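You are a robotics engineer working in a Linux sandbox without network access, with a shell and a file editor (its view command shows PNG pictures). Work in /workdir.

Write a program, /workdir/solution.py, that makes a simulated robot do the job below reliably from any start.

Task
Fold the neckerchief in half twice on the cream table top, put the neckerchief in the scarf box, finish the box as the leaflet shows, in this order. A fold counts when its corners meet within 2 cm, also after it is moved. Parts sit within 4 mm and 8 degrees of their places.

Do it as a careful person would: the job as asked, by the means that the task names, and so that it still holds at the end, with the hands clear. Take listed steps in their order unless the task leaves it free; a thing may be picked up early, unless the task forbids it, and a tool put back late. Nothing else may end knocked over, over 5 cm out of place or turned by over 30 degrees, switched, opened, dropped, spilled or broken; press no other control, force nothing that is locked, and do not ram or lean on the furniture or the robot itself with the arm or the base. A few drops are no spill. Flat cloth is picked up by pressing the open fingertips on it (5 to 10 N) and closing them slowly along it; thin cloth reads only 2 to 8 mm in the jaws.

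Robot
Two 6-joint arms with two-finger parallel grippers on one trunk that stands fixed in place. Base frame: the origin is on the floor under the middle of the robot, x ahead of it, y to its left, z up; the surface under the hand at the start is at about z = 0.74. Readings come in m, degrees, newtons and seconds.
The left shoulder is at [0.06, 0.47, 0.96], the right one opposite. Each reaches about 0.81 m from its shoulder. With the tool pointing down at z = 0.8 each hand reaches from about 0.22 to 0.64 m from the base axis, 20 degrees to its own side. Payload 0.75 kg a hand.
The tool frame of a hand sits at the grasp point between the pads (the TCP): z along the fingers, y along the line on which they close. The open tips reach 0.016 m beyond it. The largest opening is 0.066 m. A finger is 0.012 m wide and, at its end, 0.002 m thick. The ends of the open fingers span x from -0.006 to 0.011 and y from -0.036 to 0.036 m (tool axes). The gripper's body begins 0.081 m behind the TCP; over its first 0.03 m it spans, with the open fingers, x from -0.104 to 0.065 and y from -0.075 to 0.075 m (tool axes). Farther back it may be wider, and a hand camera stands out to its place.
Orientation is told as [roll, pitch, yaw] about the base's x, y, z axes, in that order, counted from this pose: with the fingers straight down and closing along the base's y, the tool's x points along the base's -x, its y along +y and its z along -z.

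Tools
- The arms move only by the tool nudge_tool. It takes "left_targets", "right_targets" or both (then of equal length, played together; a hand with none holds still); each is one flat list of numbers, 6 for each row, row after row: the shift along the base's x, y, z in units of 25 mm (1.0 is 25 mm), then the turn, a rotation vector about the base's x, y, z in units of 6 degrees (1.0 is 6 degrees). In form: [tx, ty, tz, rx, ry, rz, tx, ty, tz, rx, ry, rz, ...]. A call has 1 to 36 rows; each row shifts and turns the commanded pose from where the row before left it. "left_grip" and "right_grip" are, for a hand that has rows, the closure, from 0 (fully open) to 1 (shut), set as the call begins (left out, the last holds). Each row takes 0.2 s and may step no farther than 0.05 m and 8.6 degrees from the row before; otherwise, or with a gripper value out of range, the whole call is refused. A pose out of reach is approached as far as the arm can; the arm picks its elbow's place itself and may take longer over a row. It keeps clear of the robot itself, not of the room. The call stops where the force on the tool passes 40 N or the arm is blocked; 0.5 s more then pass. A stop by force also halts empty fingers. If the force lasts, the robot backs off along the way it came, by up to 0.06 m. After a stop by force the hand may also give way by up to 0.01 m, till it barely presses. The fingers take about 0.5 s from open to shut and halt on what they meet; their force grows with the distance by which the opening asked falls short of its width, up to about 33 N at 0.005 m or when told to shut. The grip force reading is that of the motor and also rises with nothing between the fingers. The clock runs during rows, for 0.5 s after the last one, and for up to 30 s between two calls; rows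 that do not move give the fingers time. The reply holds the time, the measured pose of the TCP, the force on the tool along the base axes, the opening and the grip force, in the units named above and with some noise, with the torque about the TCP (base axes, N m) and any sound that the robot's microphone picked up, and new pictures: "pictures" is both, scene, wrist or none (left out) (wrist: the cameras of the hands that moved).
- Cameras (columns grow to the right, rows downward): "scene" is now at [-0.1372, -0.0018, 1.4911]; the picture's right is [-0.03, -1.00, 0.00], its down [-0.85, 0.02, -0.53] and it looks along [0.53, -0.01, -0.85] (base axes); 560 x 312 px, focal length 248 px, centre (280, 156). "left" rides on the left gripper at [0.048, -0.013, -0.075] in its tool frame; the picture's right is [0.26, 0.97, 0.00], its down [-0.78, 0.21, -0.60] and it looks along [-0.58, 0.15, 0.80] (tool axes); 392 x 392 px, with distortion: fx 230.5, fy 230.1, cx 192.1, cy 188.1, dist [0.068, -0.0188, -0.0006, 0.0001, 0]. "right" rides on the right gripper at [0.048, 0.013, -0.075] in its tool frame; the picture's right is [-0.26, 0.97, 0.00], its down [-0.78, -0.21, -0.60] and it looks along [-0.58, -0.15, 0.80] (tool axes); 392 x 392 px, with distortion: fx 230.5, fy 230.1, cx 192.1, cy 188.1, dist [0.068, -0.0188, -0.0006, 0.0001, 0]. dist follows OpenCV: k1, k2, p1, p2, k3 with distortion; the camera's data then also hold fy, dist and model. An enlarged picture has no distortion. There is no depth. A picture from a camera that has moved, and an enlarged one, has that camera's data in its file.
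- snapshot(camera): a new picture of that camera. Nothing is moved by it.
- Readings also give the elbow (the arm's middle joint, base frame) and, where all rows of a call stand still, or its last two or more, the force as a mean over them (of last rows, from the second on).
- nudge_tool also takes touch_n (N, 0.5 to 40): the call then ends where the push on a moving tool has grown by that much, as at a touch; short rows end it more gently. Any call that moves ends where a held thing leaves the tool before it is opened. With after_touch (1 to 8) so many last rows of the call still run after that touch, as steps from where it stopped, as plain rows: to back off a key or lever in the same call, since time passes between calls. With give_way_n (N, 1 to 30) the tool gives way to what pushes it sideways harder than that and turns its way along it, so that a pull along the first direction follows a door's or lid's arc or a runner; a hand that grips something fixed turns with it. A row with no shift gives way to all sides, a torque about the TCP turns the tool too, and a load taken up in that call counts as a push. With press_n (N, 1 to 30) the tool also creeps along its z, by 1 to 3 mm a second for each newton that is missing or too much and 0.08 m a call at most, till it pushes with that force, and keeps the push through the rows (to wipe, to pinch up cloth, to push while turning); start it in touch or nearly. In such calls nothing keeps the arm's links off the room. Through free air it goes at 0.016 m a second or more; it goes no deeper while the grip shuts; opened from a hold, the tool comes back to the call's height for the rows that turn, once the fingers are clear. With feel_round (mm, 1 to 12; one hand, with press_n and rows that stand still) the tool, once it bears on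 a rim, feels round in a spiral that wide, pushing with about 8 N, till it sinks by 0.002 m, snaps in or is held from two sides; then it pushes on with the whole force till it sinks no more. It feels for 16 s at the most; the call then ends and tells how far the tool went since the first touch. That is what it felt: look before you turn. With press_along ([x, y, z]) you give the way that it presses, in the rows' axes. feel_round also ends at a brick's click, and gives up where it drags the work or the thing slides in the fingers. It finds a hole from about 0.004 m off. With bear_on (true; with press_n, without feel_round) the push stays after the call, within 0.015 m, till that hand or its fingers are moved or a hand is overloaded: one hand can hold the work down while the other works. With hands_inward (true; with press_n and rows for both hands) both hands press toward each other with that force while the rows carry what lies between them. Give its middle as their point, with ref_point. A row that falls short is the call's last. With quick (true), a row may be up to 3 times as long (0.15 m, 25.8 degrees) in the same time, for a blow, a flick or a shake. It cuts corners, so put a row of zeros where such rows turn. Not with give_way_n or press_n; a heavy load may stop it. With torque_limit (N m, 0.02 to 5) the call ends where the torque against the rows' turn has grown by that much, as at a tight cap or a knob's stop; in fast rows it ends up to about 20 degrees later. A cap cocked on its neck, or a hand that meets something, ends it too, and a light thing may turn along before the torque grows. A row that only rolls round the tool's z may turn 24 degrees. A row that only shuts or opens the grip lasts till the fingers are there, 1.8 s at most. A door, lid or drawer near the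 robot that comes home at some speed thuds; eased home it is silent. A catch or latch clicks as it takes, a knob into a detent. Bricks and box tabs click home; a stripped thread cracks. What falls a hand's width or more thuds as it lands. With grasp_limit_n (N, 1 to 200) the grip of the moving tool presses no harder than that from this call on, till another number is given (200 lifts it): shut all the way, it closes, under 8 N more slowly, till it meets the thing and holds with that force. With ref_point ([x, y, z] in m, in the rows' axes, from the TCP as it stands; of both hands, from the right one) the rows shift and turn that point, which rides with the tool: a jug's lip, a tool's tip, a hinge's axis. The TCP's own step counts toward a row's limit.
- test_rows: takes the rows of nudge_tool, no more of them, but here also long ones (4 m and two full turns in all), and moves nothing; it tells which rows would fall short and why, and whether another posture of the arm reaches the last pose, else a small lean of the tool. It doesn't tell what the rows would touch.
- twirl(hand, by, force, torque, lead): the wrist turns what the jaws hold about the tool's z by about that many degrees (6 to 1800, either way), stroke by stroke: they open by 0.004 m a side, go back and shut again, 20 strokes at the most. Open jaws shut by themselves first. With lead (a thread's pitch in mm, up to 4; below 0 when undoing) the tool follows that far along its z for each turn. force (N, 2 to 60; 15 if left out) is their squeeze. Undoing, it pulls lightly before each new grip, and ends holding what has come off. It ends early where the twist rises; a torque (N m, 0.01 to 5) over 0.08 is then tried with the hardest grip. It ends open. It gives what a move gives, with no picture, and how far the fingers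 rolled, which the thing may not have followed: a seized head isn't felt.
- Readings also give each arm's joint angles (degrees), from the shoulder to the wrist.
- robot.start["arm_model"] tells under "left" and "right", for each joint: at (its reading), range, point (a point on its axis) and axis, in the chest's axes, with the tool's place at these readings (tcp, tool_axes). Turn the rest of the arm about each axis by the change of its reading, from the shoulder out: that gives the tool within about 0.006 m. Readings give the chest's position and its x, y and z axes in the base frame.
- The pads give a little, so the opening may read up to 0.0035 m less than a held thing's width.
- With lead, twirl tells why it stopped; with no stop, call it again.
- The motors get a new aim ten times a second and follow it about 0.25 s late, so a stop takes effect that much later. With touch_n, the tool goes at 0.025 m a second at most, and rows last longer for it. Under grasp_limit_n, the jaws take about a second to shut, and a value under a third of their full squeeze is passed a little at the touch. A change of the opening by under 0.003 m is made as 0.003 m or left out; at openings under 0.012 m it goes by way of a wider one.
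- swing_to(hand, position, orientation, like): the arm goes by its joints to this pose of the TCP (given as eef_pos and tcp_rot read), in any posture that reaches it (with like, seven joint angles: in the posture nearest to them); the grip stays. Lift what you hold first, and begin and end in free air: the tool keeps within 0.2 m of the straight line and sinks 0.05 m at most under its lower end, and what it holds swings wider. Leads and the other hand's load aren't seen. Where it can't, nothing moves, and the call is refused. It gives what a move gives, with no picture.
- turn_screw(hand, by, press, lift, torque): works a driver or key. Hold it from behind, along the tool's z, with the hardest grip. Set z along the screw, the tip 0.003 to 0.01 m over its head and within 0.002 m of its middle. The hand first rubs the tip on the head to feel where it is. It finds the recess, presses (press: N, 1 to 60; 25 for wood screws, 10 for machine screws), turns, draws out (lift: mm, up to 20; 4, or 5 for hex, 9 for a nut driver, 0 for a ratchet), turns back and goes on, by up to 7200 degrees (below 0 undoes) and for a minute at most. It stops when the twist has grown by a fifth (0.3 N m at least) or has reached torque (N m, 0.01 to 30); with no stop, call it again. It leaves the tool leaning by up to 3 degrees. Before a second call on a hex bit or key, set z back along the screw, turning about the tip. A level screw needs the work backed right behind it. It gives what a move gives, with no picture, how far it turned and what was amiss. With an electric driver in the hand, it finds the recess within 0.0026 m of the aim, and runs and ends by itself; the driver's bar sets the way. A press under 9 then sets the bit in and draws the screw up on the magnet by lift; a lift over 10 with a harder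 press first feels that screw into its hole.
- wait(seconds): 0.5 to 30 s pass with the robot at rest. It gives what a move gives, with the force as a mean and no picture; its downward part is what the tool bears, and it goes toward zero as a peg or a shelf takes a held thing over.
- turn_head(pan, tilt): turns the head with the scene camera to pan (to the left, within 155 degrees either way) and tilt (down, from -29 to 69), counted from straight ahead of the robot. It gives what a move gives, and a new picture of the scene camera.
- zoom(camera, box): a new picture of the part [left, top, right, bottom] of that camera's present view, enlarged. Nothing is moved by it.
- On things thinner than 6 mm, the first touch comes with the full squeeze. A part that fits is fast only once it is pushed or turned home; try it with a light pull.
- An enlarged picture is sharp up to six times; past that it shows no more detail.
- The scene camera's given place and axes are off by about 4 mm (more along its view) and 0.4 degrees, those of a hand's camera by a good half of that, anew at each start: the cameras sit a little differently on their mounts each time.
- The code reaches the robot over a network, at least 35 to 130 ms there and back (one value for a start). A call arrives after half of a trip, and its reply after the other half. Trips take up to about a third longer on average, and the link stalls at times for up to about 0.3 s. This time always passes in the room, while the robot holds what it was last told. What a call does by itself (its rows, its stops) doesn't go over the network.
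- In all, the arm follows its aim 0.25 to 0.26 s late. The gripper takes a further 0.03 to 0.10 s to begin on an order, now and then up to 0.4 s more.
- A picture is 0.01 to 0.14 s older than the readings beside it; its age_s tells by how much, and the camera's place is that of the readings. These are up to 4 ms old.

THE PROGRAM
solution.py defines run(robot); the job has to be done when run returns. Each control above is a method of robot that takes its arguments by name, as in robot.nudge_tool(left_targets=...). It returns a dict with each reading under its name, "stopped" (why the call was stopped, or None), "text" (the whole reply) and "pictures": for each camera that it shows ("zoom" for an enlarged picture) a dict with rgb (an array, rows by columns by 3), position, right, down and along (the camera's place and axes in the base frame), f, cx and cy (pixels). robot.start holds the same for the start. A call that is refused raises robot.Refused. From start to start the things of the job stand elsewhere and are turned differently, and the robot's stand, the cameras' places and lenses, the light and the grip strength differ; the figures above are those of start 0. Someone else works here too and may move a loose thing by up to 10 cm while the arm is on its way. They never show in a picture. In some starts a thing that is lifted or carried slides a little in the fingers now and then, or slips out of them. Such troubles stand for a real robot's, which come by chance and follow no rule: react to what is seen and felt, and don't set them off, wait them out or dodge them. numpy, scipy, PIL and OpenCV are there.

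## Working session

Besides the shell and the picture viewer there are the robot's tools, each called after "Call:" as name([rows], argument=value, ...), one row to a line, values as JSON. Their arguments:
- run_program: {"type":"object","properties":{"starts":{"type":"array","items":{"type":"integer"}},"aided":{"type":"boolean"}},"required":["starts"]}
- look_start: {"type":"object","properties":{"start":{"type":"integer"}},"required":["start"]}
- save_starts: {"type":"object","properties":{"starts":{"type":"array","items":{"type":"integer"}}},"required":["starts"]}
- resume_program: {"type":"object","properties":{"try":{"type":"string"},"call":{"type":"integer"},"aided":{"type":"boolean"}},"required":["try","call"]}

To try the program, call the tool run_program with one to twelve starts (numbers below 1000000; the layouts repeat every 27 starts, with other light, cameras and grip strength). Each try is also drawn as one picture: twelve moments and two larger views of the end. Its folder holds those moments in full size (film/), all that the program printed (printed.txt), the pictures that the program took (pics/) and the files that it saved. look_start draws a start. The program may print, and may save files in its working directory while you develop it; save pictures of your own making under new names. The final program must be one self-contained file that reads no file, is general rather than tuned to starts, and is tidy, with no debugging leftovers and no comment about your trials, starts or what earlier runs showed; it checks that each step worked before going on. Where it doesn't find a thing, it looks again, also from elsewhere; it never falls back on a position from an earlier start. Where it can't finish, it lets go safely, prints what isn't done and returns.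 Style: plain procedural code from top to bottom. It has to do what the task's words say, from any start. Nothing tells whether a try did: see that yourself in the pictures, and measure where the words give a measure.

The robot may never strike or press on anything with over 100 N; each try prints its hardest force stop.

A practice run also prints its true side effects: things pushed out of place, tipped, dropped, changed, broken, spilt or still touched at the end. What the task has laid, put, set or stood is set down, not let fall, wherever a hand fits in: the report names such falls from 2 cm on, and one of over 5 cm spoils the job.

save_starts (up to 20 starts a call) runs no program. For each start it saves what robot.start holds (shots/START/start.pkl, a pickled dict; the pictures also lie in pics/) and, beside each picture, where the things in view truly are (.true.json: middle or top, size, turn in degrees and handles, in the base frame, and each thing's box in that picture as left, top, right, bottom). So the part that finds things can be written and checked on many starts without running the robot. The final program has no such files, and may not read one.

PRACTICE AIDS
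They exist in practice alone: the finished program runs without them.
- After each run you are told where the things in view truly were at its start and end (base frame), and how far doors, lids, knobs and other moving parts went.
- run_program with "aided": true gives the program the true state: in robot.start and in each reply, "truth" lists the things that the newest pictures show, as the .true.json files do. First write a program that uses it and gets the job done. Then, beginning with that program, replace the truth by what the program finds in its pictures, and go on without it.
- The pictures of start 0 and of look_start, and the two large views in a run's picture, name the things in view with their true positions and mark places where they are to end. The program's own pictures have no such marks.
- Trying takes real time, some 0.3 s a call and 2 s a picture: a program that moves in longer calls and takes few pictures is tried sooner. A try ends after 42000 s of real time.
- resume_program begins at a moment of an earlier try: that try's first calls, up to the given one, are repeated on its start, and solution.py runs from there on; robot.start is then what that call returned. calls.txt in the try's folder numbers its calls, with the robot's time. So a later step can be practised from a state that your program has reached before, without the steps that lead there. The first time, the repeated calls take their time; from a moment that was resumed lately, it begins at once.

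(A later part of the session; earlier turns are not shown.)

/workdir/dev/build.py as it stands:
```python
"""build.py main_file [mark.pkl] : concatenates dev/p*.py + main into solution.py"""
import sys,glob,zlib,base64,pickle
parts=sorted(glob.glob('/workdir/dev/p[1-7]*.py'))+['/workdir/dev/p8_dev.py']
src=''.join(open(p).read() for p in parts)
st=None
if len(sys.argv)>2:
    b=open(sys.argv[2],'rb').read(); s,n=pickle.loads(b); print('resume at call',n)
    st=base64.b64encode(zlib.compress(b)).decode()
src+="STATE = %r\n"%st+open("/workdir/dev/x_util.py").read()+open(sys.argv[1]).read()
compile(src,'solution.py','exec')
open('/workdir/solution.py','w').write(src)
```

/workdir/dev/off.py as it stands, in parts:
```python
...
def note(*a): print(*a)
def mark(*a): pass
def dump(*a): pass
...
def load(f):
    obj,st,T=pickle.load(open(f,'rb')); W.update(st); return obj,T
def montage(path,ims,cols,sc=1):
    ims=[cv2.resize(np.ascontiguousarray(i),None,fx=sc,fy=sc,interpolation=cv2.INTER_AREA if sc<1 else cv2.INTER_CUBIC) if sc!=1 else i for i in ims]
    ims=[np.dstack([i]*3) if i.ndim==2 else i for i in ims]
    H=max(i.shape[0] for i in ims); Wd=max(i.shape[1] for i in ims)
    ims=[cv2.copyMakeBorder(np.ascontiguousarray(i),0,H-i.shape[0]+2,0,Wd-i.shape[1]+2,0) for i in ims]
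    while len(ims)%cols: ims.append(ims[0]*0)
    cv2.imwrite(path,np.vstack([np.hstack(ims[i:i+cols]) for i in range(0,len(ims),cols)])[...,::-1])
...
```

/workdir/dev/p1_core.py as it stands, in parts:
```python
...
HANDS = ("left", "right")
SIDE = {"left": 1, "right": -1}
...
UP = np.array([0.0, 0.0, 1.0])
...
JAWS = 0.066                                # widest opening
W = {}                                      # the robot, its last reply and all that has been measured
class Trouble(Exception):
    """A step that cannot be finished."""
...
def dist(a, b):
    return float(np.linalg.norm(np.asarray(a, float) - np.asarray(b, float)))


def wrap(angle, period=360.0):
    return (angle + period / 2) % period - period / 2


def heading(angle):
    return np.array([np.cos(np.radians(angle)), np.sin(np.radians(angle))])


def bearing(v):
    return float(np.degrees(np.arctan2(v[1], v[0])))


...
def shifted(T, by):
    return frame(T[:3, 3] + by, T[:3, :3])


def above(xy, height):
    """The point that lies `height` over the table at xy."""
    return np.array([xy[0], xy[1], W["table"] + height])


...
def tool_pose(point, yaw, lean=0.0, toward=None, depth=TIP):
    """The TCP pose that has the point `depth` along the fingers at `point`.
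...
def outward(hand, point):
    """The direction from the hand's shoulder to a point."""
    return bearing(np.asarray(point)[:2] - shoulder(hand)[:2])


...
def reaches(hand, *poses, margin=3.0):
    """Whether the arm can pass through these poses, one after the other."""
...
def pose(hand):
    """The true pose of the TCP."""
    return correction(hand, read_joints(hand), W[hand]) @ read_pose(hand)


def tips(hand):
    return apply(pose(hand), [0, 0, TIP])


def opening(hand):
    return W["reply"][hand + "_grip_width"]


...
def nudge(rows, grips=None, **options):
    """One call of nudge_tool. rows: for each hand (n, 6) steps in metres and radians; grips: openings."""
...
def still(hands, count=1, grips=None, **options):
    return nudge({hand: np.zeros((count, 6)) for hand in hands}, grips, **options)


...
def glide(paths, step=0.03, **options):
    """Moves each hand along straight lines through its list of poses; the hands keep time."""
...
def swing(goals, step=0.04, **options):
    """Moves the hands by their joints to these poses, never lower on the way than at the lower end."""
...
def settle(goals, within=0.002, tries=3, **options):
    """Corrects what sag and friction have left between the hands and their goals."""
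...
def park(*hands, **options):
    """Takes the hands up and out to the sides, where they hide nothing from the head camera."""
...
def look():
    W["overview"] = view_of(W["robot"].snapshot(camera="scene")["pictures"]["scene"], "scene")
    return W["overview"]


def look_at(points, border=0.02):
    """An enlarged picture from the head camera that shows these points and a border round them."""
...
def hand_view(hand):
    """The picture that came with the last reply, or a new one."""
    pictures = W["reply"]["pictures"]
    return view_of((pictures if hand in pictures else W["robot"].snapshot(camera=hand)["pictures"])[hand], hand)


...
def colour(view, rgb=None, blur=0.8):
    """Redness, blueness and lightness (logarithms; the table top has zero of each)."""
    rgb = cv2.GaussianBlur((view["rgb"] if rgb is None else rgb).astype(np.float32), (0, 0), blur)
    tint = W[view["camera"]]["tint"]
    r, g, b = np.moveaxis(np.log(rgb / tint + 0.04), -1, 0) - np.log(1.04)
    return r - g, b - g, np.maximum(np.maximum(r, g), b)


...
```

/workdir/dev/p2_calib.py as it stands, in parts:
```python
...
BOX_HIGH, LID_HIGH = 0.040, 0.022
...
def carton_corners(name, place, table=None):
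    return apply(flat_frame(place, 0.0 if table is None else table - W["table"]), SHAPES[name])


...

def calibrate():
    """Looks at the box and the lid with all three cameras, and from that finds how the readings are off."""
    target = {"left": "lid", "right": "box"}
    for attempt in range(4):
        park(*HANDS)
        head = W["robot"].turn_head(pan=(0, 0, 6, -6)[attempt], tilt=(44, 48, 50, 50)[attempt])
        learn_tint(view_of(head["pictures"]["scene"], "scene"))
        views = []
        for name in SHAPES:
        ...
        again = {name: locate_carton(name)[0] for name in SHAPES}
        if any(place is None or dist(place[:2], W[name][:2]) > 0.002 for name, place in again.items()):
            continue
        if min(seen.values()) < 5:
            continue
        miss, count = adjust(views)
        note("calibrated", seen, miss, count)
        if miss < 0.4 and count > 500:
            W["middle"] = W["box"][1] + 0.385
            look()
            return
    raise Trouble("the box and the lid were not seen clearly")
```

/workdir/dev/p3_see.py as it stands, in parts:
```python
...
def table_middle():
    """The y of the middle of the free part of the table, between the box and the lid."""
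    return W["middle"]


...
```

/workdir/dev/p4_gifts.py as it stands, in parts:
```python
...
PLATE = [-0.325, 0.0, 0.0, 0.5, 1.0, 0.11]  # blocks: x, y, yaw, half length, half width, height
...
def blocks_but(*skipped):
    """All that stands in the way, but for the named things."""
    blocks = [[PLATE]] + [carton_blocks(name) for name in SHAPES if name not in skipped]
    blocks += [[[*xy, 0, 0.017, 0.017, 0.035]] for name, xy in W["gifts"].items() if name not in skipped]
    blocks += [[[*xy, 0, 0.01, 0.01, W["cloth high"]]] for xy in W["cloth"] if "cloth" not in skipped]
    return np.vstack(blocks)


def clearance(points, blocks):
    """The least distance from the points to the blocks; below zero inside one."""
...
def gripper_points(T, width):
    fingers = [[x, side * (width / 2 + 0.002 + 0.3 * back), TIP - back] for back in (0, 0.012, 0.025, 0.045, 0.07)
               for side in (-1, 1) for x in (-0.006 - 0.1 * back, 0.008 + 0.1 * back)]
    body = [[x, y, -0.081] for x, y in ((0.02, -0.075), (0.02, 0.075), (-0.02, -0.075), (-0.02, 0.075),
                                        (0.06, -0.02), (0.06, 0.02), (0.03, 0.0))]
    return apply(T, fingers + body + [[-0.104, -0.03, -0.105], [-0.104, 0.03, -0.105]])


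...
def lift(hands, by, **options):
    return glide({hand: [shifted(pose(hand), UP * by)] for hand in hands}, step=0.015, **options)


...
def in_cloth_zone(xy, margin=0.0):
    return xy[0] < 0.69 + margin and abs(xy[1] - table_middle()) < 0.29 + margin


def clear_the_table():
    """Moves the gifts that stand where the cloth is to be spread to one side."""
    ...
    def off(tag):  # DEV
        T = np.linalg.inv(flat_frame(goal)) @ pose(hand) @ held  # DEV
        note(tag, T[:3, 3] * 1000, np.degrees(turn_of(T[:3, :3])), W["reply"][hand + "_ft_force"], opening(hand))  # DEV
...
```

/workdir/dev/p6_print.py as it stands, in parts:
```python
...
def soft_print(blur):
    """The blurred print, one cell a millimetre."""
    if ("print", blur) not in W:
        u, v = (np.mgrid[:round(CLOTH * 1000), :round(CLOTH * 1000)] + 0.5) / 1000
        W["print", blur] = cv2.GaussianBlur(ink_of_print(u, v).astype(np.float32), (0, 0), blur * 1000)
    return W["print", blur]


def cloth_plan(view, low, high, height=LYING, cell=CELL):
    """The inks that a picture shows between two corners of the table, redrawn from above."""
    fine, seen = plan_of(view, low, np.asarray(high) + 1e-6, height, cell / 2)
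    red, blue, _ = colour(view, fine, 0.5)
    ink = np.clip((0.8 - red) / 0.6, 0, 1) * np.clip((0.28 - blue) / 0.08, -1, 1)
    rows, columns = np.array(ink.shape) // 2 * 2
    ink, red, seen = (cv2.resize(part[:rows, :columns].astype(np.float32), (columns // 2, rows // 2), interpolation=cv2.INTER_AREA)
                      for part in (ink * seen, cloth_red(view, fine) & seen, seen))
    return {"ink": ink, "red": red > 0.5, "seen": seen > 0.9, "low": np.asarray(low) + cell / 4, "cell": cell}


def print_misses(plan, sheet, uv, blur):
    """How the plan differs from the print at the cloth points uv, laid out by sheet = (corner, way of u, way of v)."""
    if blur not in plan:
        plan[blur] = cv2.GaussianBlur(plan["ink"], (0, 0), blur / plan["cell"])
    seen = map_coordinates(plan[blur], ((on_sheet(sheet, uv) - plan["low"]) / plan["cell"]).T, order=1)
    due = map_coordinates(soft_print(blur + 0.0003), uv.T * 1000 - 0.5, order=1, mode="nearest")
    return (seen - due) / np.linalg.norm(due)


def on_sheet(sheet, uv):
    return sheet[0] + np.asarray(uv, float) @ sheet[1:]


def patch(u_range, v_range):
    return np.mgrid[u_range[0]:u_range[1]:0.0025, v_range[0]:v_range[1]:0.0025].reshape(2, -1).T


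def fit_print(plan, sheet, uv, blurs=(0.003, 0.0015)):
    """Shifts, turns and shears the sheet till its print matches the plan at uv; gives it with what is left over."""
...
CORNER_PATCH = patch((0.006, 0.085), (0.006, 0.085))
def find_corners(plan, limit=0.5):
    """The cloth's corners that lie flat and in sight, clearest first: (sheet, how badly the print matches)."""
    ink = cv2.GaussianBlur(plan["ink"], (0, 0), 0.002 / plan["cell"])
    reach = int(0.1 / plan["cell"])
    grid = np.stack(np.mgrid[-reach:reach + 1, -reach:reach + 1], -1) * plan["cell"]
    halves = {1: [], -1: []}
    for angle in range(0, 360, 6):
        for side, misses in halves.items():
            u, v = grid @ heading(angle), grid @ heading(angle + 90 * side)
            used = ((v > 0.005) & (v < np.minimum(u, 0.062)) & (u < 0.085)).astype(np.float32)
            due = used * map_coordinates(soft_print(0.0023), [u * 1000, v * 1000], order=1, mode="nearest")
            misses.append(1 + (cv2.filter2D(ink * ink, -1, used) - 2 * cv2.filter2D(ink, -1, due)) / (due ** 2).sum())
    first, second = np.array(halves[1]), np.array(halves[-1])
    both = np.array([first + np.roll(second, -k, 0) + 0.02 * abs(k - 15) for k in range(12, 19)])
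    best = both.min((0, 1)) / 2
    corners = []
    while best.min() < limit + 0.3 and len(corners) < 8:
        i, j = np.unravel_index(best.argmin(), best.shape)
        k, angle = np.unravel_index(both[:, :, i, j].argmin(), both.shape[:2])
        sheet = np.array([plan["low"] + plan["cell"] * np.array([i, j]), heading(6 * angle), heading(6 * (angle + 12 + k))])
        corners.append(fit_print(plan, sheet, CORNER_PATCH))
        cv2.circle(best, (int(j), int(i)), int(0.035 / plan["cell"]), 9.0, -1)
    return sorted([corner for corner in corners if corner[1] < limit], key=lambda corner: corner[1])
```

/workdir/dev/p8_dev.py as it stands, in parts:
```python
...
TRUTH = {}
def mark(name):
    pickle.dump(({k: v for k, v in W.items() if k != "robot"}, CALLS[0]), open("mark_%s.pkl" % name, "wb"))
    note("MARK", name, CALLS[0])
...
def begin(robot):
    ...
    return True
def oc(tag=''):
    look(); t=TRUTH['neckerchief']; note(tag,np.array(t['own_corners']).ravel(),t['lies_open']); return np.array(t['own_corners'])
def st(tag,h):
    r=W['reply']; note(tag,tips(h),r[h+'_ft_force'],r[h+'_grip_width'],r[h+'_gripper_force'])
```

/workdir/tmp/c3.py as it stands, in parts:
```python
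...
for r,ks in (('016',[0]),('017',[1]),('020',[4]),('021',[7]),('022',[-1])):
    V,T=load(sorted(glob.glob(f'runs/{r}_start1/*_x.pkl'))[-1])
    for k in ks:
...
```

View /workdir/tmp/a.png

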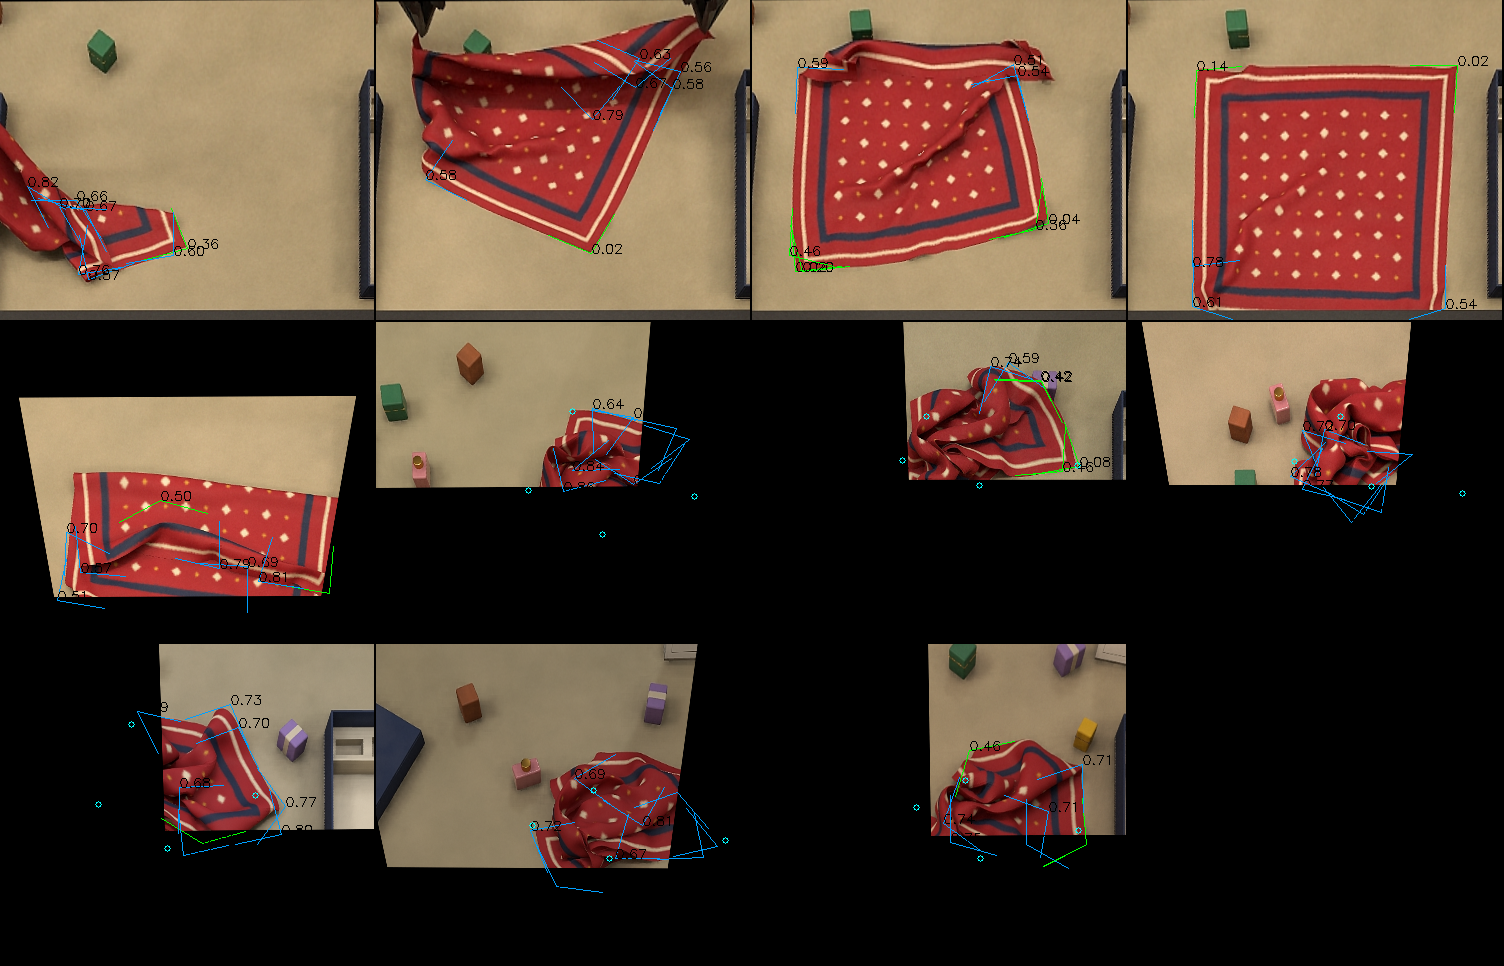

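```bash
cd /workdir; python3 - <<'E'
s=open('dev/p6_print.py').read()
s=s.replace('''    red, blue, _ = colour(view, fine, 0.5)
''','''    red, blue, light = colour(view, fine, 0.5)
    if view["camera"] != "scene":           # the black fingers hide what is behind them
        seen &= cv2.dilate(((light < -1.1) & (red < 0.3) & (blue < 0.3)).astype(np.uint8), np.ones((5, 5))) == 0
''')
old=s[s.index("def print_misses"):s.index("def on_sheet")]
new='''def print_misses(plan, sheet, uv, blur):
    """How the plan differs from the print at the cloth points uv, laid out by sheet = (corner, way of u, way of v)."""
    if blur not in plan:
        plan[blur] = [cv2.GaussianBlur(plan[part].astype(np.float32), (0, 0), blur / plan["cell"]) for part in ("ink", "seen")]
    ink, seen = (map_coordinates(part, ((on_sheet(sheet, uv) - plan["low"]) / plan["cell"]).T, order=1) for part in plan[blur])
    due = map_coordinates(soft_print(blur + 0.0003), uv.T * 1000 - 0.5, order=1, mode="nearest")
    return (ink - seen * due) / max(np.linalg.norm(seen * due), 1e-3) + (seen.mean() < 0.4) / np.sqrt(len(uv))


'''
s=s.replace(old,new)
old=s[s.index("    corners = []\n"):]
new='''    fits = []
    while best.min() < limit + 0.25 and len(fits) < 8:
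        i, j = np.unravel_index(best.argmin(), best.shape)
        k, angle = np.unravel_index(both[:, :, i, j].argmin(), both.shape[:2])
        sheet = np.array([plan["low"] + plan["cell"] * np.array([i, j]), heading(6 * angle), heading(6 * (angle + 12 + k))])
        fits.append(fit_print(plan, sheet, CORNER_PATCH))
        cv2.circle(best, (int(j), int(i)), int(0.035 / plan["cell"]), 9.0, -1)
    corners = []
    for sheet, miss in sorted(fits, key=lambda fit: fit[1]):
        if miss < limit and abs(sheet[1] @ sheet[2]) < 0.42 and all(dist(sheet[0], other[0]) > 0.025 for other, _ in corners):
            corners.append((sheet, miss))
    return corners


def cloth_middle():
    """The y on which the cloth is spread: between box and lid, and as nearly ahead of the robot as can be."""
    return W["cloth middle"]


def see_cloth():
    """The plan of the table's middle, from the head camera."""
    low, high = np.array([0.2, cloth_middle() - 0.3]), np.array([0.68, cloth_middle() + 0.3])
    view = look_at([above((x, y), 0.0) for x in (low[0] + 0.02, high[0]) for y in (low[1], high[1])], 0.0)
    plan = cloth_plan(view, low, high)
    plan["view"] = view  # DEV
    return plan


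def edge_spots(plan):
    """Places where the white stripe runs along the outline of the heap, outermost first: (xy, way along the stripe)."""
    filled = np.zeros(plan["red"].shape, np.uint8)
    closed = cv2.morphologyEx(plan["red"].astype(np.uint8), cv2.MORPH_CLOSE, np.ones((5, 5)))
    outlines = cv2.findContours(closed, cv2.RETR_EXTERNAL, cv2.CHAIN_APPROX_NONE)[0]
    if not outlines:
        return []
    cv2.drawContours(filled, [max(outlines, key=cv2.contourArea)], -1, 1, -1)
    depth = cv2.distanceTransform(filled, cv2.DIST_L2, 5) * plan["cell"]
    slope = np.stack(np.gradient(cv2.GaussianBlur(depth, (0, 0), 4)), -1)
    middle = np.argwhere(filled).mean(0)
    cells = np.argwhere((depth > 0.01) & (depth < 0.022))
    scores = (np.linalg.norm(cells - middle, axis=1) + 0.6 * (cells - middle) @ heading(125)) * plan["cell"]
    scores += 0.1 * np.minimum(cv2.blur(np.maximum(plan["ink"], 0) * filled, (7, 7))[tuple(cells.T)] / 0.3, 1)
    spots = []
    for cell in cells[np.argsort(-scores)]:
        xy = plan["low"] + cell * plan["cell"]
        if all(dist(xy, other) > 0.05 for other, _ in spots):
            spots.append((xy, heading(bearing(slope[tuple(cell)]) + 90)))
    return spots
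'''
s=s.replace(old,new)
open('dev/p6_print.py','w').write(s)
s=open('dev/p4_gifts.py').read()
s=s.replace("return xy[0] < 0.69 + margin and abs(xy[1] - table_middle()) < 0.29 + margin","return xy[0] < 0.69 + margin and abs(xy[1] - cloth_middle()) < 0.29 + margin")
open('dev/p4_gifts.py','w').write(s)
s=open('dev/p2_calib.py').read()
s=s.replace('''            W["middle"] = W["box"][1] + 0.385
''','''            lay_out()
''').replace('''def calibrate():''','''def lay_out():
    W["middle"] = W["box"][1] + 0.385
    free = carton_corners("box", W["box"])[:, 1].max() + 0.23, carton_corners("lid", W["lid"])[:, 1].min() - 0.23
    W["cloth middle"] = float(np.clip(0.0, *free) if free[0] < free[1] else np.mean(free))
    W["cloth high"] = 0.05


def calibrate():''')
open('dev/p2_calib.py','w').write(s)
E
cat > dev/p7_cloth.py <<'E'


# ---------------------------------------------------------------- holding the cloth

CLOTH_SQUEEZE = 7
PINCH_SPAN = 0.045
CORNER_HOLD = np.array([0.031, 0.015])      # along the edge on which the jaws close, and in from it


def holds_cloth(*hands):
    return all(opening(hand) > 0.0012 for hand in hands)


def pinch_choice(hand, xy, way, wish=None):
    """(cost, yaw, lean) of the easiest pinch at xy that closes along `way`; the cost is infinite if there is none."""
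    best = (np.inf, 0.0, 0.0)
    out = outward(hand, xy)
    for yaw in (out + wrap(bearing(way) + side - out) for side in (90, -90)):
        ahead = 1 if abs(yaw - out) < 90 else -1
        for lean in np.array([0, 6, 12, -8, 18, 24, -16, 30, 36]) * ahead:
            T = tool_pose(above(xy, 0.0), yaw, lean)
            if clearance(gripper_points(T, PINCH_SPAN), np.array([PLATE])) > 0.012 and reaches(hand, T, shifted(T, UP * 0.08)):
                best = min(best, (abs(lean) / 15 + abs(yaw - (out if wish is None else wish)) / 90, yaw, lean))
                break
    return best


def hover(spots):
    """Brings the open hands over their spots (xy, yaw, lean) and has their cameras look."""
    goals = {hand: tool_pose(above(xy, 0.075), yaw, lean) for hand, (xy, yaw, lean) in spots.items()}
    swing(goals, grips={hand: JAWS for hand in spots}, rest=2, pictures="wrist")


def close_look(hand, sheet, uv):
    """The sheet fitted anew round uv in the hand's picture, or None if the print is no longer there."""
    middle = on_sheet(sheet, uv.mean(0))
    view = hand_view(hand)
    plan = cloth_plan(view, middle - 0.1, middle + 0.1, cell=0.001)
    seen, miss = fit_print(plan, sheet, uv, (0.005, 0.003, 0.0015))
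    note("close look", hand, (on_sheet(seen, uv.mean(0)) - middle) * 1000, "%.2f" % miss)
    dump("close_" + hand, (view, sheet, seen, uv))
    return seen if miss < 0.6 and dist(on_sheet(seen, uv.mean(0)), middle) < 0.015 else None


def pinch(spots, high=0.0):
    """Presses the open fingertips on the cloth at each spot (xy, yaw, lean), shuts them slowly and lifts a little."""
    goals = {hand: tool_pose(above(xy, 0.003 + high), yaw, lean) for hand, (xy, yaw, lean) in spots.items()}
    near = {hand: shifted(T, UP * 0.018) for hand, T in goals.items()}
    glide({hand: [T] for hand, T in near.items()}, step=0.02, rest=1, grips={hand: PINCH_SPAN for hand in spots})
    settle(near, 0.0015)
    glide({hand: [T] for hand, T in goals.items()}, step=0.008)
    still(spots, 8, press_n=7)
    level = {hand: np.r_[0, 0, 0, np.cross(UP, pose(hand)[:3, 1]) * pose(hand)[2, 1]] for hand in spots}
    nudge({hand: [row] + [np.zeros(6)] * 3 for hand, row in level.items()}, press_n=7)
    still(spots, 10, {hand: 0 for hand in spots}, press_n=7, grasp_limit_n=CLOTH_SQUEEZE)
    note("pinched", [(hand, (tips(hand) - above(spots[hand][0], 0)) * 1000, opening(hand)) for hand in spots])
    lift(spots, 0.05)
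    note("lifted", [opening(hand) for hand in spots])
    for hand, (_, yaw, _) in spots.items():
        W[hand]["yaw"] = yaw
    return holds_cloth(*spots)


def leaning_poses(hand, points):
    """Tool poses for (x, y, height, yaw) of the fingertips, leaning outward as far as the reach asks for."""
    leans = [0]
    for *xy, height, yaw in points:
        leans.append(next((lean for lean in range(max(leans[-1] - 8, 0), 100, 4) if reaches(
            hand, tool_pose(above(xy, height), yaw, lean, outward(hand, xy)), margin=5)), None))
        if leans[-1] is None:
            raise Trouble(f"the {hand} arm cannot carry the cloth to {np.round([*xy, height], 2)}")
    leans, steps = np.array(leans[1:]), np.arange(len(points))
    leans = (leans - 6 * abs(steps[:, None] - steps)).max(1)
    leans = np.convolve(np.pad(leans, 1, "edge"), [0.25, 0.5, 0.25], "valid")
    return [tool_pose(above(xy, height), yaw, lean, outward(hand, xy)) for (*xy, height, yaw), lean in zip(points, leans)]


def haul(paths, pace=0.03, **options):
    """Takes the fingertips through (x, y, height, yaw); tells whether the cloth is still in them."""
    points = {hand: [np.r_[tips(hand) - UP * W["table"], W[hand]["yaw"]]] for hand in paths}
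    for goals in zip(*paths.values()):
        count = int(max(max(dist(points[hand][-1][:3], goal[:3]) / pace, abs(points[hand][-1][3] - goal[3]) / 6)
                        for hand, goal in zip(paths, goals))) + 1
        for hand, goal in zip(paths, goals):
            points[hand] += list(np.linspace(points[hand][-1], goal, count + 1)[1:])
    glide({hand: leaning_poses(hand, way[1:]) for hand, way in points.items()}, step=0.046, **options)
    for hand, way in points.items():
        W[hand]["yaw"] = way[-1][3]
    return holds_cloth(*paths)


def haul_both(path, half, yaws, **options):
    """Takes both hands, `half` to either side of the cloth's middle line, through (x, height)."""
    return haul({hand: [(x, cloth_middle() + SIDE[hand] * half, height, yaws[hand]) for x, height in path] for hand in HANDS},
                **options)


def let_go(*hands):
    """Lowers what the hands hold of the cloth, opens them and lifts them off."""
    high = [hand for hand in hands if holds_cloth(hand) and tips(hand)[2] > W["table"] + 0.05]
    if high:
        haul({hand: [(*tips(hand)[:2], 0.04 + BOX_HIGH * (clearance([above(tips(hand), 0)], blocks_but("cloth")) < 0.04),
                      W[hand]["yaw"])] for hand in high})
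    still(hands, 3, {hand: 0.035 for hand in hands})
    lift([hand for hand in hands if tips(hand)[2] < W["table"] + 0.2], 0.07)


# ---------------------------------------------------------------- spreading the cloth

def flipped(sheet):
    return sheet[[0, 2, 1]]


def take_corner(hand, plan, sheet, wish=None):
    """Pinches a flat corner along whichever of its edges suits the hand better."""
    choices = []
    for way in (sheet, flipped(sheet)):
        cost, yaw, lean = pinch_choice(hand, on_sheet(way, CORNER_HOLD), way[1], wish)
        choices.append((cost + 4 * (print_misses(plan, way, patch((0.006, 0.065), (0.006, 0.03)), 0.002) ** 2).sum(), yaw, lean, way))
    cost, yaw, lean, way = min(choices, key=lambda choice: choice[0])
    note("take corner", hand, way.ravel(), "%.2f %.0f %.0f" % (cost, yaw, lean))
    if cost == np.inf:
        return False
    hover({hand: (on_sheet(way, CORNER_HOLD), yaw, lean)})
    way = close_look(hand, way, CORNER_PATCH)
    return way is not None and pinch({hand: (on_sheet(way, CORNER_HOLD), yaw, lean)})


def trailing_corner(*hands):
    """The plan, and the flat corner that lies farthest from the hands that hold the cloth (or None)."""
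    plan = see_cloth()
    corners = find_corners(plan, 0.45)
    dump("plan", (plan["view"], corners))
    note("corners", [(sheet[0], round(miss, 2)) for sheet, miss in corners])
    scored = [(min(dist(above(sheet[0], 0), tips(hand)) for hand in hands) - 0.2 * miss, sheet) for sheet, miss in corners]
    far, sheet = max(scored, key=lambda choice: choice[0], default=(0, None))
    return plan, sheet if far > 0.17 else None


def hang_by_edge(attempt):
    """The left hand takes the heap by its edge, and the right one the corner that then hangs lowest."""
    spots = [(xy, *pinch_choice("left", xy, way)) for xy, way in edge_spots(see_cloth())]
    spots = [(xy, yaw, lean) for xy, cost, yaw, lean in spots if cost < 2.5]
    if not spots:
        return False
    spot = {"left": spots[attempt % min(len(spots), 3)]}
    note("edge spot", spot)
    hover(spot)
    if not pinch(spot, 0.005):
        return False
    for roll in (0, 90, -90):
        path = [(0.30, -0.07, 0.56, -66 + roll), (0.30, -0.05, 0.555, -65 + roll), (0.42, 0.27, 0.2, -30 + roll)]
        if not haul({"left": [(*tips("left")[:2], 0.3, W["left"]["yaw"]), path[0]]}, rest=4) or not haul({"left": path[1:]}, rest=1):
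            return False
        plan, sheet = trailing_corner("left")
        if sheet is not None:
            W["right"]["body"] = bearing(sheet[1] + sheet[2])
            W["span"] = dist(tips("left"), above(on_sheet(sheet, CORNER_HOLD), 0))
            return take_corner("right", plan, sheet)
    return False


def hang_by_corners():
    """With the cloth hung between both hands, the corner next to the right hand's is lowest: the left hand takes it."""
    yaws = {"left": -45, "right": W["right"]["yaw"] + wrap(90 - W["right"]["body"])}
    half = min(0.48 * W["span"], 0.22)
    for shift in (0.0, 0.05):
        if not haul_both([(0.36, 0.25), (0.25 + shift, 0.43)], half, yaws, rest=4):
            return None
        if not haul_both([(0.28 + shift, 0.37), (0.55, 0.1)], half, yaws, rest=1):
            return None
        plan, sheet = trailing_corner(*HANDS)
        if sheet is not None:
            break
    else:
        return None
    let_go("left")
    edge = max(sheet[1:], key=lambda way: way @ (tips("right")[:2] - sheet[0]))
    if not take_corner("left", plan, sheet):
        return None
    return {"left": W["left"]["yaw"] + wrap(-90 - bearing(edge)), "right": yaws["right"]}


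def lay_away(yaws):
    """Lets the cloth hang from two corners and lays it out away from the robot."""
    haul_both([(0.38, 0.2), (0.22, 0.43)], 0.15, yaws, rest=4)
    mark("hang1")
    haul_both([(0.24, 0.39), (0.33, 0.35), (0.61, 0.035)], 0.15, yaws, rest=1)
E
python3 - <<'E'
import re
s=open('/workdir/dev/x_util.py').read()
keep=[]
for name in ('zone','brief','crop','guarded'):
    m=re.search(r'^def %s\(.*?(?=^def |^[A-Z]+=|\Z)'%name,s,re.S|re.M); keep.append(m.group(0))
open('/workdir/tmp/x_util_old.py','w').write(s)
open('/workdir/dev/x_util.py','w').write(''.join(keep).replace("[-400:]","[-700:]"))
s=open('/workdir/dev/p8_dev.py').read()
s=s.replace('{k: v for k, v in W.items() if k != "robot"}','{k: v for k, v in W.items() if k != "robot" and isinstance(k, str)}')
s=s.replace("def oc(tag=''):\n    look();","def oc(tag=''):\n    look()\n    if 'neckerchief' not in TRUTH: return None\n   ")
open('/workdir/dev/p8_dev.py','w').write(s)
E
cat > dev/m_x.py <<'E'
def run(robot):
    V=[]
    try:
        if begin(robot): calibrate(); mark('cal')
        lay_out(); note('middle',W['middle'],cloth_middle())
        clear_the_table(); mark('clear')
        for attempt in range(3):
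            park(*HANDS); V.append(see_cloth()['view'])
            ok=hang_by_edge(attempt); oc('edge'); V.append(see_cloth()['view'])
            if ok:
                mark('PC')
                yaws=hang_by_corners(); oc('corners'); V.append(see_cloth()['view'])
                if yaws: lay_away(yaws); let_go(*HANDS); park(*HANDS); oc('pass1'); V.append(see_cloth()['view']); mark('pass1'); break
            let_go(*HANDS)
    except Exception as e:
        import traceback; note('EXC',traceback.format_exc()[-700:])
    dump('x',V)
E
python3 dev/build.py dev/m_x.py; cat > tmp/t1.py <<'E'
import sys,time; sys.path.insert(0,'/workdir/dev')
from off import *
st,n=pickle.load(open('runs/038_start3/mark_clear.pkl','rb')); W.update(st); lay_out()
print(np.degrees(W['left']['range']).round())
for roll in (0,90,-90):
  t=time.time(); P=leaning_poses('left',list(np.linspace((.38,.05,.3,-50),(0.30, -0.07, 0.56, -66 + roll),10))+list(np.linspace((0.30, -0.05, 0.555, -65 + roll), (0.42, 0.27, 0.2, -30 + roll),15)))
  print(time.time()-t,[round(np.degrees(np.arccos(-T[2,2]))) for T in P],reaches('left',*P,margin=0))
for h,y in(('left',.15),('right',-.09)):
  for yaw in (0,60,-60,120):
    try:
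      P=leaning_poses(h,list(np.linspace((.38,y,.2,yaw),(0.22, y, 0.43, yaw),10))+list(np.linspace((0.24, y, 0.39,yaw), (0.61, y, 0.035, yaw),15)))
      print(h,yaw,[round(np.degrees(np.arccos(-T[2,2]))) for T in P],reaches(h,*P,margin=0))
    except Trouble as e: print(h,yaw,e)
E
python3 tmp/t1.py
```

```text
[[-175.  175.]
 [-104.   70.]
 [   2.  178.]
 [-175.  175.]
 [-105.  126.]
 [-175.  175.]]
0.22673940658569336 [12, 16, 22, 28, 34, 40, 46, 52, 58, 62, 60, 54, 48, 42, 36, 30, 24, 18, 12, 6, 2, 0, 0, 0, 0] True
0.22507476806640625 [12, 16, 22, 28, 34, 40, 46, 52, 58, 62, 60, 54, 48, 42, 36, 30, 24, 18, 12, 6, 2, 0, 0, 0, 0] True
0.21828269958496094 [12, 16, 22, 28, 34, 40, 46, 52, 58, 62, 60, 54, 48, 42, 36, 30, 24, 18, 12, 6, 2, 0, 0, 0, 0] True
left 0 [0, 0, 0, 0, 0, 0, 0, 0, 0, 0, 0, 0, 0, 0, 0, 0, 0, 0, 0, 0, 0, 0, 3, 8, 11] True
left 60 [0, 0, 0, 0, 0, 0, 0, 0, 0, 0, 0, 0, 0, 0, 0, 0, 0, 0, 0, 0, 0, 0, 3, 8, 11] True
left -60 [0, 0, 0, 0, 0, 0, 0, 0, 0, 0, 0, 0, 0, 0, 0, 0, 0, 0, 0, 0, 0, 0, 3, 8, 11] True
left 120 the left arm cannot carry the cloth to [0.33 0.15 0.28]
right 0 [0, 0, 0, 0, 0, 0, 0, 0, 1, 2, 1, 0, 0, 0, 0, 0, 0, 0, 0, 0, 2, 6, 12, 18, 23] True
right 60 [0, 0, 0, 0, 0, 0, 0, 0, 1, 2, 1, 0, 0, 0, 0, 0, 0, 0, 0, 0, 2, 6, 12, 18, 23] True
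right -60 [0, 0, 0, 0, 0, 0, 0, 0, 1, 2, 1, 0, 0, 0, 0, 0, 0, 0, 0, 0, 2, 6, 12, 18, 23] True
right 120 [0, 0, 0, 0, 0, 0, 0, 0, 1, 2, 1, 0, 0, 0, 0, 0, 0, 0, 0, 0, 2, 6, 12, 18, 23] True
```

```bash
cd /workdir; python3 - <<'E'
s=open('dev/p7_cloth.py').read()
s=s.replace('''        for hand, goal in zip(paths, goals):
            points[hand] += list(np.linspace(points[hand][-1], goal, count + 1)[1:])
''','''        for hand, goal in zip(paths, goals):
            points[hand] += list(np.linspace(points[hand][-1], goal, count + 1)[1:])
    for hand, way in points.items():        # the wrist does not roll all the way round
        for point in way[1:]:
            point[3] = np.clip(point[3], outward(hand, point) - 160, outward(hand, point) + 160)
''')
open('dev/p7_cloth.py','w').write(s)
E
python3 dev/build.py dev/m_x.py
cat > tmp/multi.py <<'E'
"""multi.py run [cols] [scale] [name]: one row of dumped views per start"""
import sys; sys.path.insert(0,'/workdir/dev')
from off import *
run=sys.argv[1]; cols=int(sys.argv[2]) if len(sys.argv)>2 else 4; sc=float(sys.argv[3]) if len(sys.argv)>3 else .6
ims=[]
for d in sorted(glob.glob(f'/workdir/runs/{run}_start*'),key=lambda d:int(d.split('start')[-1])):
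    f=sorted(glob.glob(d+'/*_x.pkl'),key=lambda f:int(f.split('/')[-1].split('_')[0]))
    if not f: continue
    V,T=load(f[-1]); row=[]
    for k,v in enumerate(V):
        i=v['rgb']; i=cv2.resize(i,None,fx=sc*312/i.shape[0],fy=sc*312/i.shape[0],interpolation=cv2.INTER_AREA)
        cv2.putText(i,d.split('start')[-1]+'.%d'%k,(3,14),0,.5,(255,255,0),2); row.append(i)
    if len(sys.argv)>4: row=eval('row'+sys.argv[4])
    ims+=row
    if cols>0 and len(sys.argv)<=4:
        while len(ims)%cols: ims.append(row[0]*0)
montage('/workdir/tmp/a.png',ims,cols)
E
```

```text
(no output)
```

Call:
run_program(starts=[0,4,9,12,16,23], aided=true)

```text
start 0: the program ran to its end; ended at 229 s after 126 calls; force stops 0; side effects: none; picture: runs/045_start0/film.png
truly, at the start (base frame, m): neckerchief middle [0.467, 0.0, 0.759], its own corners [[0.483, 0.082, 0.741], [0.401, -0.006, 0.741], [0.448, -0.144, 0.741], [0.556, -0.004, 0.741]], 22% lying open; scarf box top [0.359, -0.385, 0.744], turned -90.0 degrees; scarf box lid middle [0.422, 0.461, 0.766], turned -96.0 degrees; scent bottle middle [0.715, 0.154, 0.756], turned -11.0 degrees; cedar block middle [0.626, 0.424, 0.755], turned 90.0 degrees; ring case middle [0.594, 0.254, 0.755], turned 81.0 degrees; guest soap middle [0.575, -0.12, 0.754], turned 78.0 degrees; lip balm middle [0.613, -0.399, 0.754], turned -33.0 degrees; scarf box middle [0.39, -0.385, 0.76], turned -90.0 degrees
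truly, at the end (base frame, m): neckerchief middle [0.484, -0.005, 0.744], its own corners [[0.351, 0.193, 0.741], [0.599, 0.167, 0.742], [0.595, -0.186, 0.742], [0.299, -0.179, 0.744]], 79% lying open; cream table top top [0.56, 0.0, 0.74], turned -90.0 degrees; scarf box top [0.359, -0.385, 0.744], turned -90.0 degrees; scarf box lid middle [0.422, 0.461, 0.766], turned -96.0 degrees; scent bottle middle [0.715, 0.154, 0.756], turned -11.0 degrees; cedar block middle [0.626, 0.424, 0.755], turned 90.0 degrees; ring case middle [0.561, 0.64, 0.755], turned 91.0 degrees; guest soap middle [0.599, -0.481, 0.754], turned 0.0 degrees; lip balm middle [0.613, -0.399, 0.754], turned -33.0 degrees; scarf box middle [0.39, -0.385, 0.76], turned -90.0 degrees

start 4: the program ran to its end; ended at 384 s after 187 calls; force stops 0; side effects: none; picture: runs/045_start4/film.png
truly, at the start (base frame, m): neckerchief middle [0.447, 0.159, 0.759], its own corners [[0.431, 0.244, 0.741], [0.391, 0.153, 0.741], [0.406, -0.017, 0.741], [0.509, 0.177, 0.741]], 27% lying open; cream table top top [0.56, 0.1, 0.74], turned -90.0 degrees; scarf box top [0.36, -0.285, 0.744], turned -90.0 degrees; scarf box lid middle [0.432, 0.501, 0.766], turned -84.0 degrees; scent bottle middle [0.682, 0.542, 0.756], turned -42.0 degrees; cedar block middle [0.743, 0.293, 0.755], turned 9.0 degrees; ring case middle [0.47, 0.294, 0.755], turned 60.0 degrees; guest soap middle [0.376, -0.054, 0.754], turned -178.0 degrees; lip balm middle [0.645, -0.189, 0.754], turned 58.0 degrees; scarf box middle [0.39, -0.285, 0.76], turned -90.0 degrees
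truly, at the end (base frame, m): neckerchief middle [0.41, 0.303, 0.763], its own corners [[0.383, 0.238, 0.745], [0.423, 0.294, 0.742], [0.415, 0.289, 0.741], [0.405, 0.278, 0.74]], 14% lying open; cream table top top [0.56, 0.1, 0.74], turned -90.0 degrees; scarf box top [0.36, -0.285, 0.744], turned -90.0 degrees; scarf box lid middle [0.432, 0.501, 0.766], turned -84.0 degrees; scent bottle middle [0.682, 0.542, 0.756], turned -42.0 degrees; cedar block middle [0.743, 0.293, 0.755], turned 9.0 degrees; ring case middle [0.315, 0.682, 0.755], turned 135.0 degrees; guest soap middle [0.376, -0.481, 0.754], turned 90.0 degrees; lip balm middle [0.577, -0.46, 0.754], turned 0.0 degrees; scarf box middle [0.39, -0.285, 0.76], turned -90.0 degrees

start 9: the program ran to its end; ended at 495 s after 256 calls; force stops 0; side effects: none; picture: runs/045_start9/film.png
truly, at the start (base frame, m): neckerchief middle [0.41, -0.052, 0.761], its own corners [[0.377, 0.064, 0.744], [0.362, -0.053, 0.741], [0.407, -0.228, 0.741], [0.482, 0.009, 0.741]], 21% lying open; cream table top top [0.56, 0.0, 0.74], turned -90.0 degrees; scarf box top [0.359, -0.385, 0.744], turned -90.0 degrees; scarf box lid middle [0.426, 0.376, 0.766], turned -91.0 degrees; scent bottle middle [0.396, 0.182, 0.756], turned -121.0 degrees; cedar block middle [0.531, 0.143, 0.755], turned 158.0 degrees; ring case middle [0.719, 0.305, 0.755], turned -101.0 degrees; guest soap middle [0.624, -0.306, 0.754], turned -35.0 degrees; lip balm middle [0.663, -0.075, 0.754], turned 88.0 degrees; scarf box middle [0.39, -0.385, 0.76], turned -90.0 degrees
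truly, at the end (base frame, m): neckerchief middle [0.41, -0.052, 0.761], its own corners [[0.377, 0.064, 0.744], [0.362, -0.053, 0.741], [0.407, -0.228, 0.741], [0.482, 0.009, 0.741]], 21% lying open; cream table top top [0.56, 0.0, 0.74], turned -90.0 degrees; scarf box top [0.359, -0.385, 0.744], turned -90.0 degrees; scarf box lid middle [0.426, 0.376, 0.766], turned -91.0 degrees; scent bottle middle [0.442, 0.58, 0.756], turned -89.0 degrees; cedar block middle [0.562, 0.579, 0.755], turned 179.0 degrees; ring case middle [0.719, 0.305, 0.755], turned -101.0 degrees; guest soap middle [0.624, -0.306, 0.754], turned -35.0 degrees; lip balm middle [0.655, -0.063, 0.754], turned 89.0 degrees; leaflet middle [0.813, -0.319, 0.873], turned -91.0 degrees; scarf box middle [0.39, -0.385, 0.76], turned -90.0 degrees

start 12: the program ran to its end; ended at 194 s after 109 calls; force stops 0; side effects: gift soap is still touched; picture: runs/045_start12/film.png
truly, at the start (base frame, m): neckerchief middle [0.494, -0.068, 0.762], its own corners [[0.47, 0.03, 0.742], [0.432, -0.086, 0.741], [0.422, -0.221, 0.741], [0.537, -0.039, 0.741]], 23% lying open; cream table top top [0.61, -0.05, 0.74], turned -90.0 degrees; scarf box top [0.409, -0.435, 0.744], turned -90.0 degrees; scarf box lid middle [0.461, 0.411, 0.766], turned -162.0 degrees; scent bottle middle [0.549, 0.053, 0.756], turned -162.0 degrees; cedar block middle [0.516, 0.11, 0.755], turned -18.0 degrees; ring case middle [0.425, 0.102, 0.755], turned -90.0 degrees; guest soap middle [0.678, -0.178, 0.754], turned 171.0 degrees; lip balm middle [0.64, -0.537, 0.754], turned -77.0 degrees; scarf box middle [0.44, -0.435, 0.76], turned -90.0 degrees; leaflet middle [0.819, -0.439, 0.873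], turned -83.0 degrees
truly, at the end (base frame, m): neckerchief middle [0.494, -0.068, 0.762], its own corners [[0.47, 0.03, 0.742], [0.432, -0.086, 0.741], [0.422, -0.221, 0.741], [0.537, -0.039, 0.741]], 23% lying open; cream table top top [0.61, -0.05, 0.74], turned -90.0 degrees; scarf box top [0.409, -0.435, 0.744], turned -90.0 degrees; scarf box lid middle [0.461, 0.411, 0.766], turned -162.0 degrees; scent bottle middle [0.623, 0.528, 0.756], turned -90.0 degrees; cedar block middle [0.302, 0.589, 0.755], turned 45.0 degrees; ring case middle [0.28, 0.33, 0.755], turned -45.0 degrees; guest soap middle [0.677, -0.179, 0.762], turned 171.0 degrees; lip balm middle [0.64, -0.537, 0.754], turned -77.0 degrees; leaflet middle [0.819, -0.439, 0.873], turned -83.0 degrees; scarf box middle [0.44, -0.435, 0.76], turned -90.0 degrees

start 16: the program ran to its end; ended at 272 s after 138 calls; force stops 0; side effects: none; picture: runs/045_start16/film.png
truly, at the start (base frame, m): neckerchief middle [0.459, -0.146, 0.761], its own corners [[0.467, -0.043, 0.741], [0.398, -0.156, 0.741], [0.441, -0.291, 0.741], [0.523, -0.128, 0.741]], 20% lying open; cream table top top [0.56, -0.1, 0.74], turned -90.0 degrees; scarf box top [0.36, -0.485, 0.744], turned -90.0 degrees; scarf box lid middle [0.391, 0.362, 0.766], turned 165.0 degrees; scent bottle middle [0.708, 0.312, 0.756], turned -151.0 degrees; cedar block middle [0.251, -0.01, 0.755], turned -157.0 degrees; ring case middle [0.58, 0.081, 0.755], turned -26.0 degrees; guest soap middle [0.641, -0.211, 0.754], turned -127.0 degrees; lip balm middle [0.614, -0.41, 0.754], turned 102.0 degrees; scarf box middle [0.39, -0.485, 0.76], turned -90.0 degrees
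truly, at the end (base frame, m): neckerchief middle [0.475, -0.056, 0.745], its own corners [[0.311, 0.142, 0.741], [0.651, 0.111, 0.741], [0.655, -0.198, 0.741], [0.306, -0.244, 0.744]], 78% lying open; cream table top top [0.56, -0.1, 0.74], turned -90.0 degrees; scarf box top [0.36, -0.485, 0.744], turned -90.0 degrees; scarf box lid middle [0.391, 0.362, 0.766], turned 165.0 degrees; scent bottle middle [0.708, 0.312, 0.756], turned -151.0 degrees; cedar block middle [0.278, -0.681, 0.755], turned 135.0 degrees; ring case middle [0.576, 0.302, 0.755], turned -1.0 degrees; guest soap middle [0.596, -0.498, 0.754], turned 180.0 degrees; lip balm middle [0.614, -0.41, 0.754], turned 102.0 degrees; scarf box middle [0.39, -0.485, 0.76], turned -90.0 degrees

start 23: the program ran to its end; ended at 130 s after 70 calls; force stops 0; side effects: neckerchief is still touched; picture: runs/045_start23/film.png
truly, at the start (base frame, m): neckerchief middle [0.448, 0.005, 0.761], its own corners [[0.415, 0.095, 0.741], [0.4, -0.027, 0.741], [0.452, -0.168, 0.741], [0.499, 0.066, 0.741]], 25% lying open; cream table top top [0.56, 0.0, 0.74], turned -90.0 degrees; scarf box top [0.359, -0.385, 0.744], turned -90.0 degrees; scarf box lid middle [0.374, 0.407, 0.766], turned -178.0 degrees; scent bottle middle [0.714, 0.423, 0.756], turned -139.0 degrees; cedar block middle [0.694, 0.229, 0.755], turned 60.0 degrees; ring case middle [0.613, 0.449, 0.755], turned -30.0 degrees; guest soap middle [0.597, -0.422, 0.754], turned 74.0 degrees; lip balm middle [0.581, -0.237, 0.754], turned -49.0 degrees; scarf box middle [0.39, -0.385, 0.76], turned -90.0 degrees
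truly, at the end (base frame, m): neckerchief middle [0.399, 0.239, 0.803], its own corners [[0.395, 0.269, 0.931], [0.313, 0.165, 0.748], [0.353, 0.079, 0.741], [0.329, 0.221, 0.769]], 19% lying open; cream table top top [0.56, 0.0, 0.74], turned -90.0 degrees; scarf box lid middle [0.374, 0.407, 0.766], turned -178.0 degrees; cedar block middle [0.694, 0.229, 0.755], turned 60.0 degrees; ring case middle [0.613, 0.449, 0.755], turned -30.0 degrees; guest soap middle [0.597, -0.422, 0.754], turned 74.0 degrees; lip balm middle [0.602, -0.343, 0.754], turned -90.0 degrees
```

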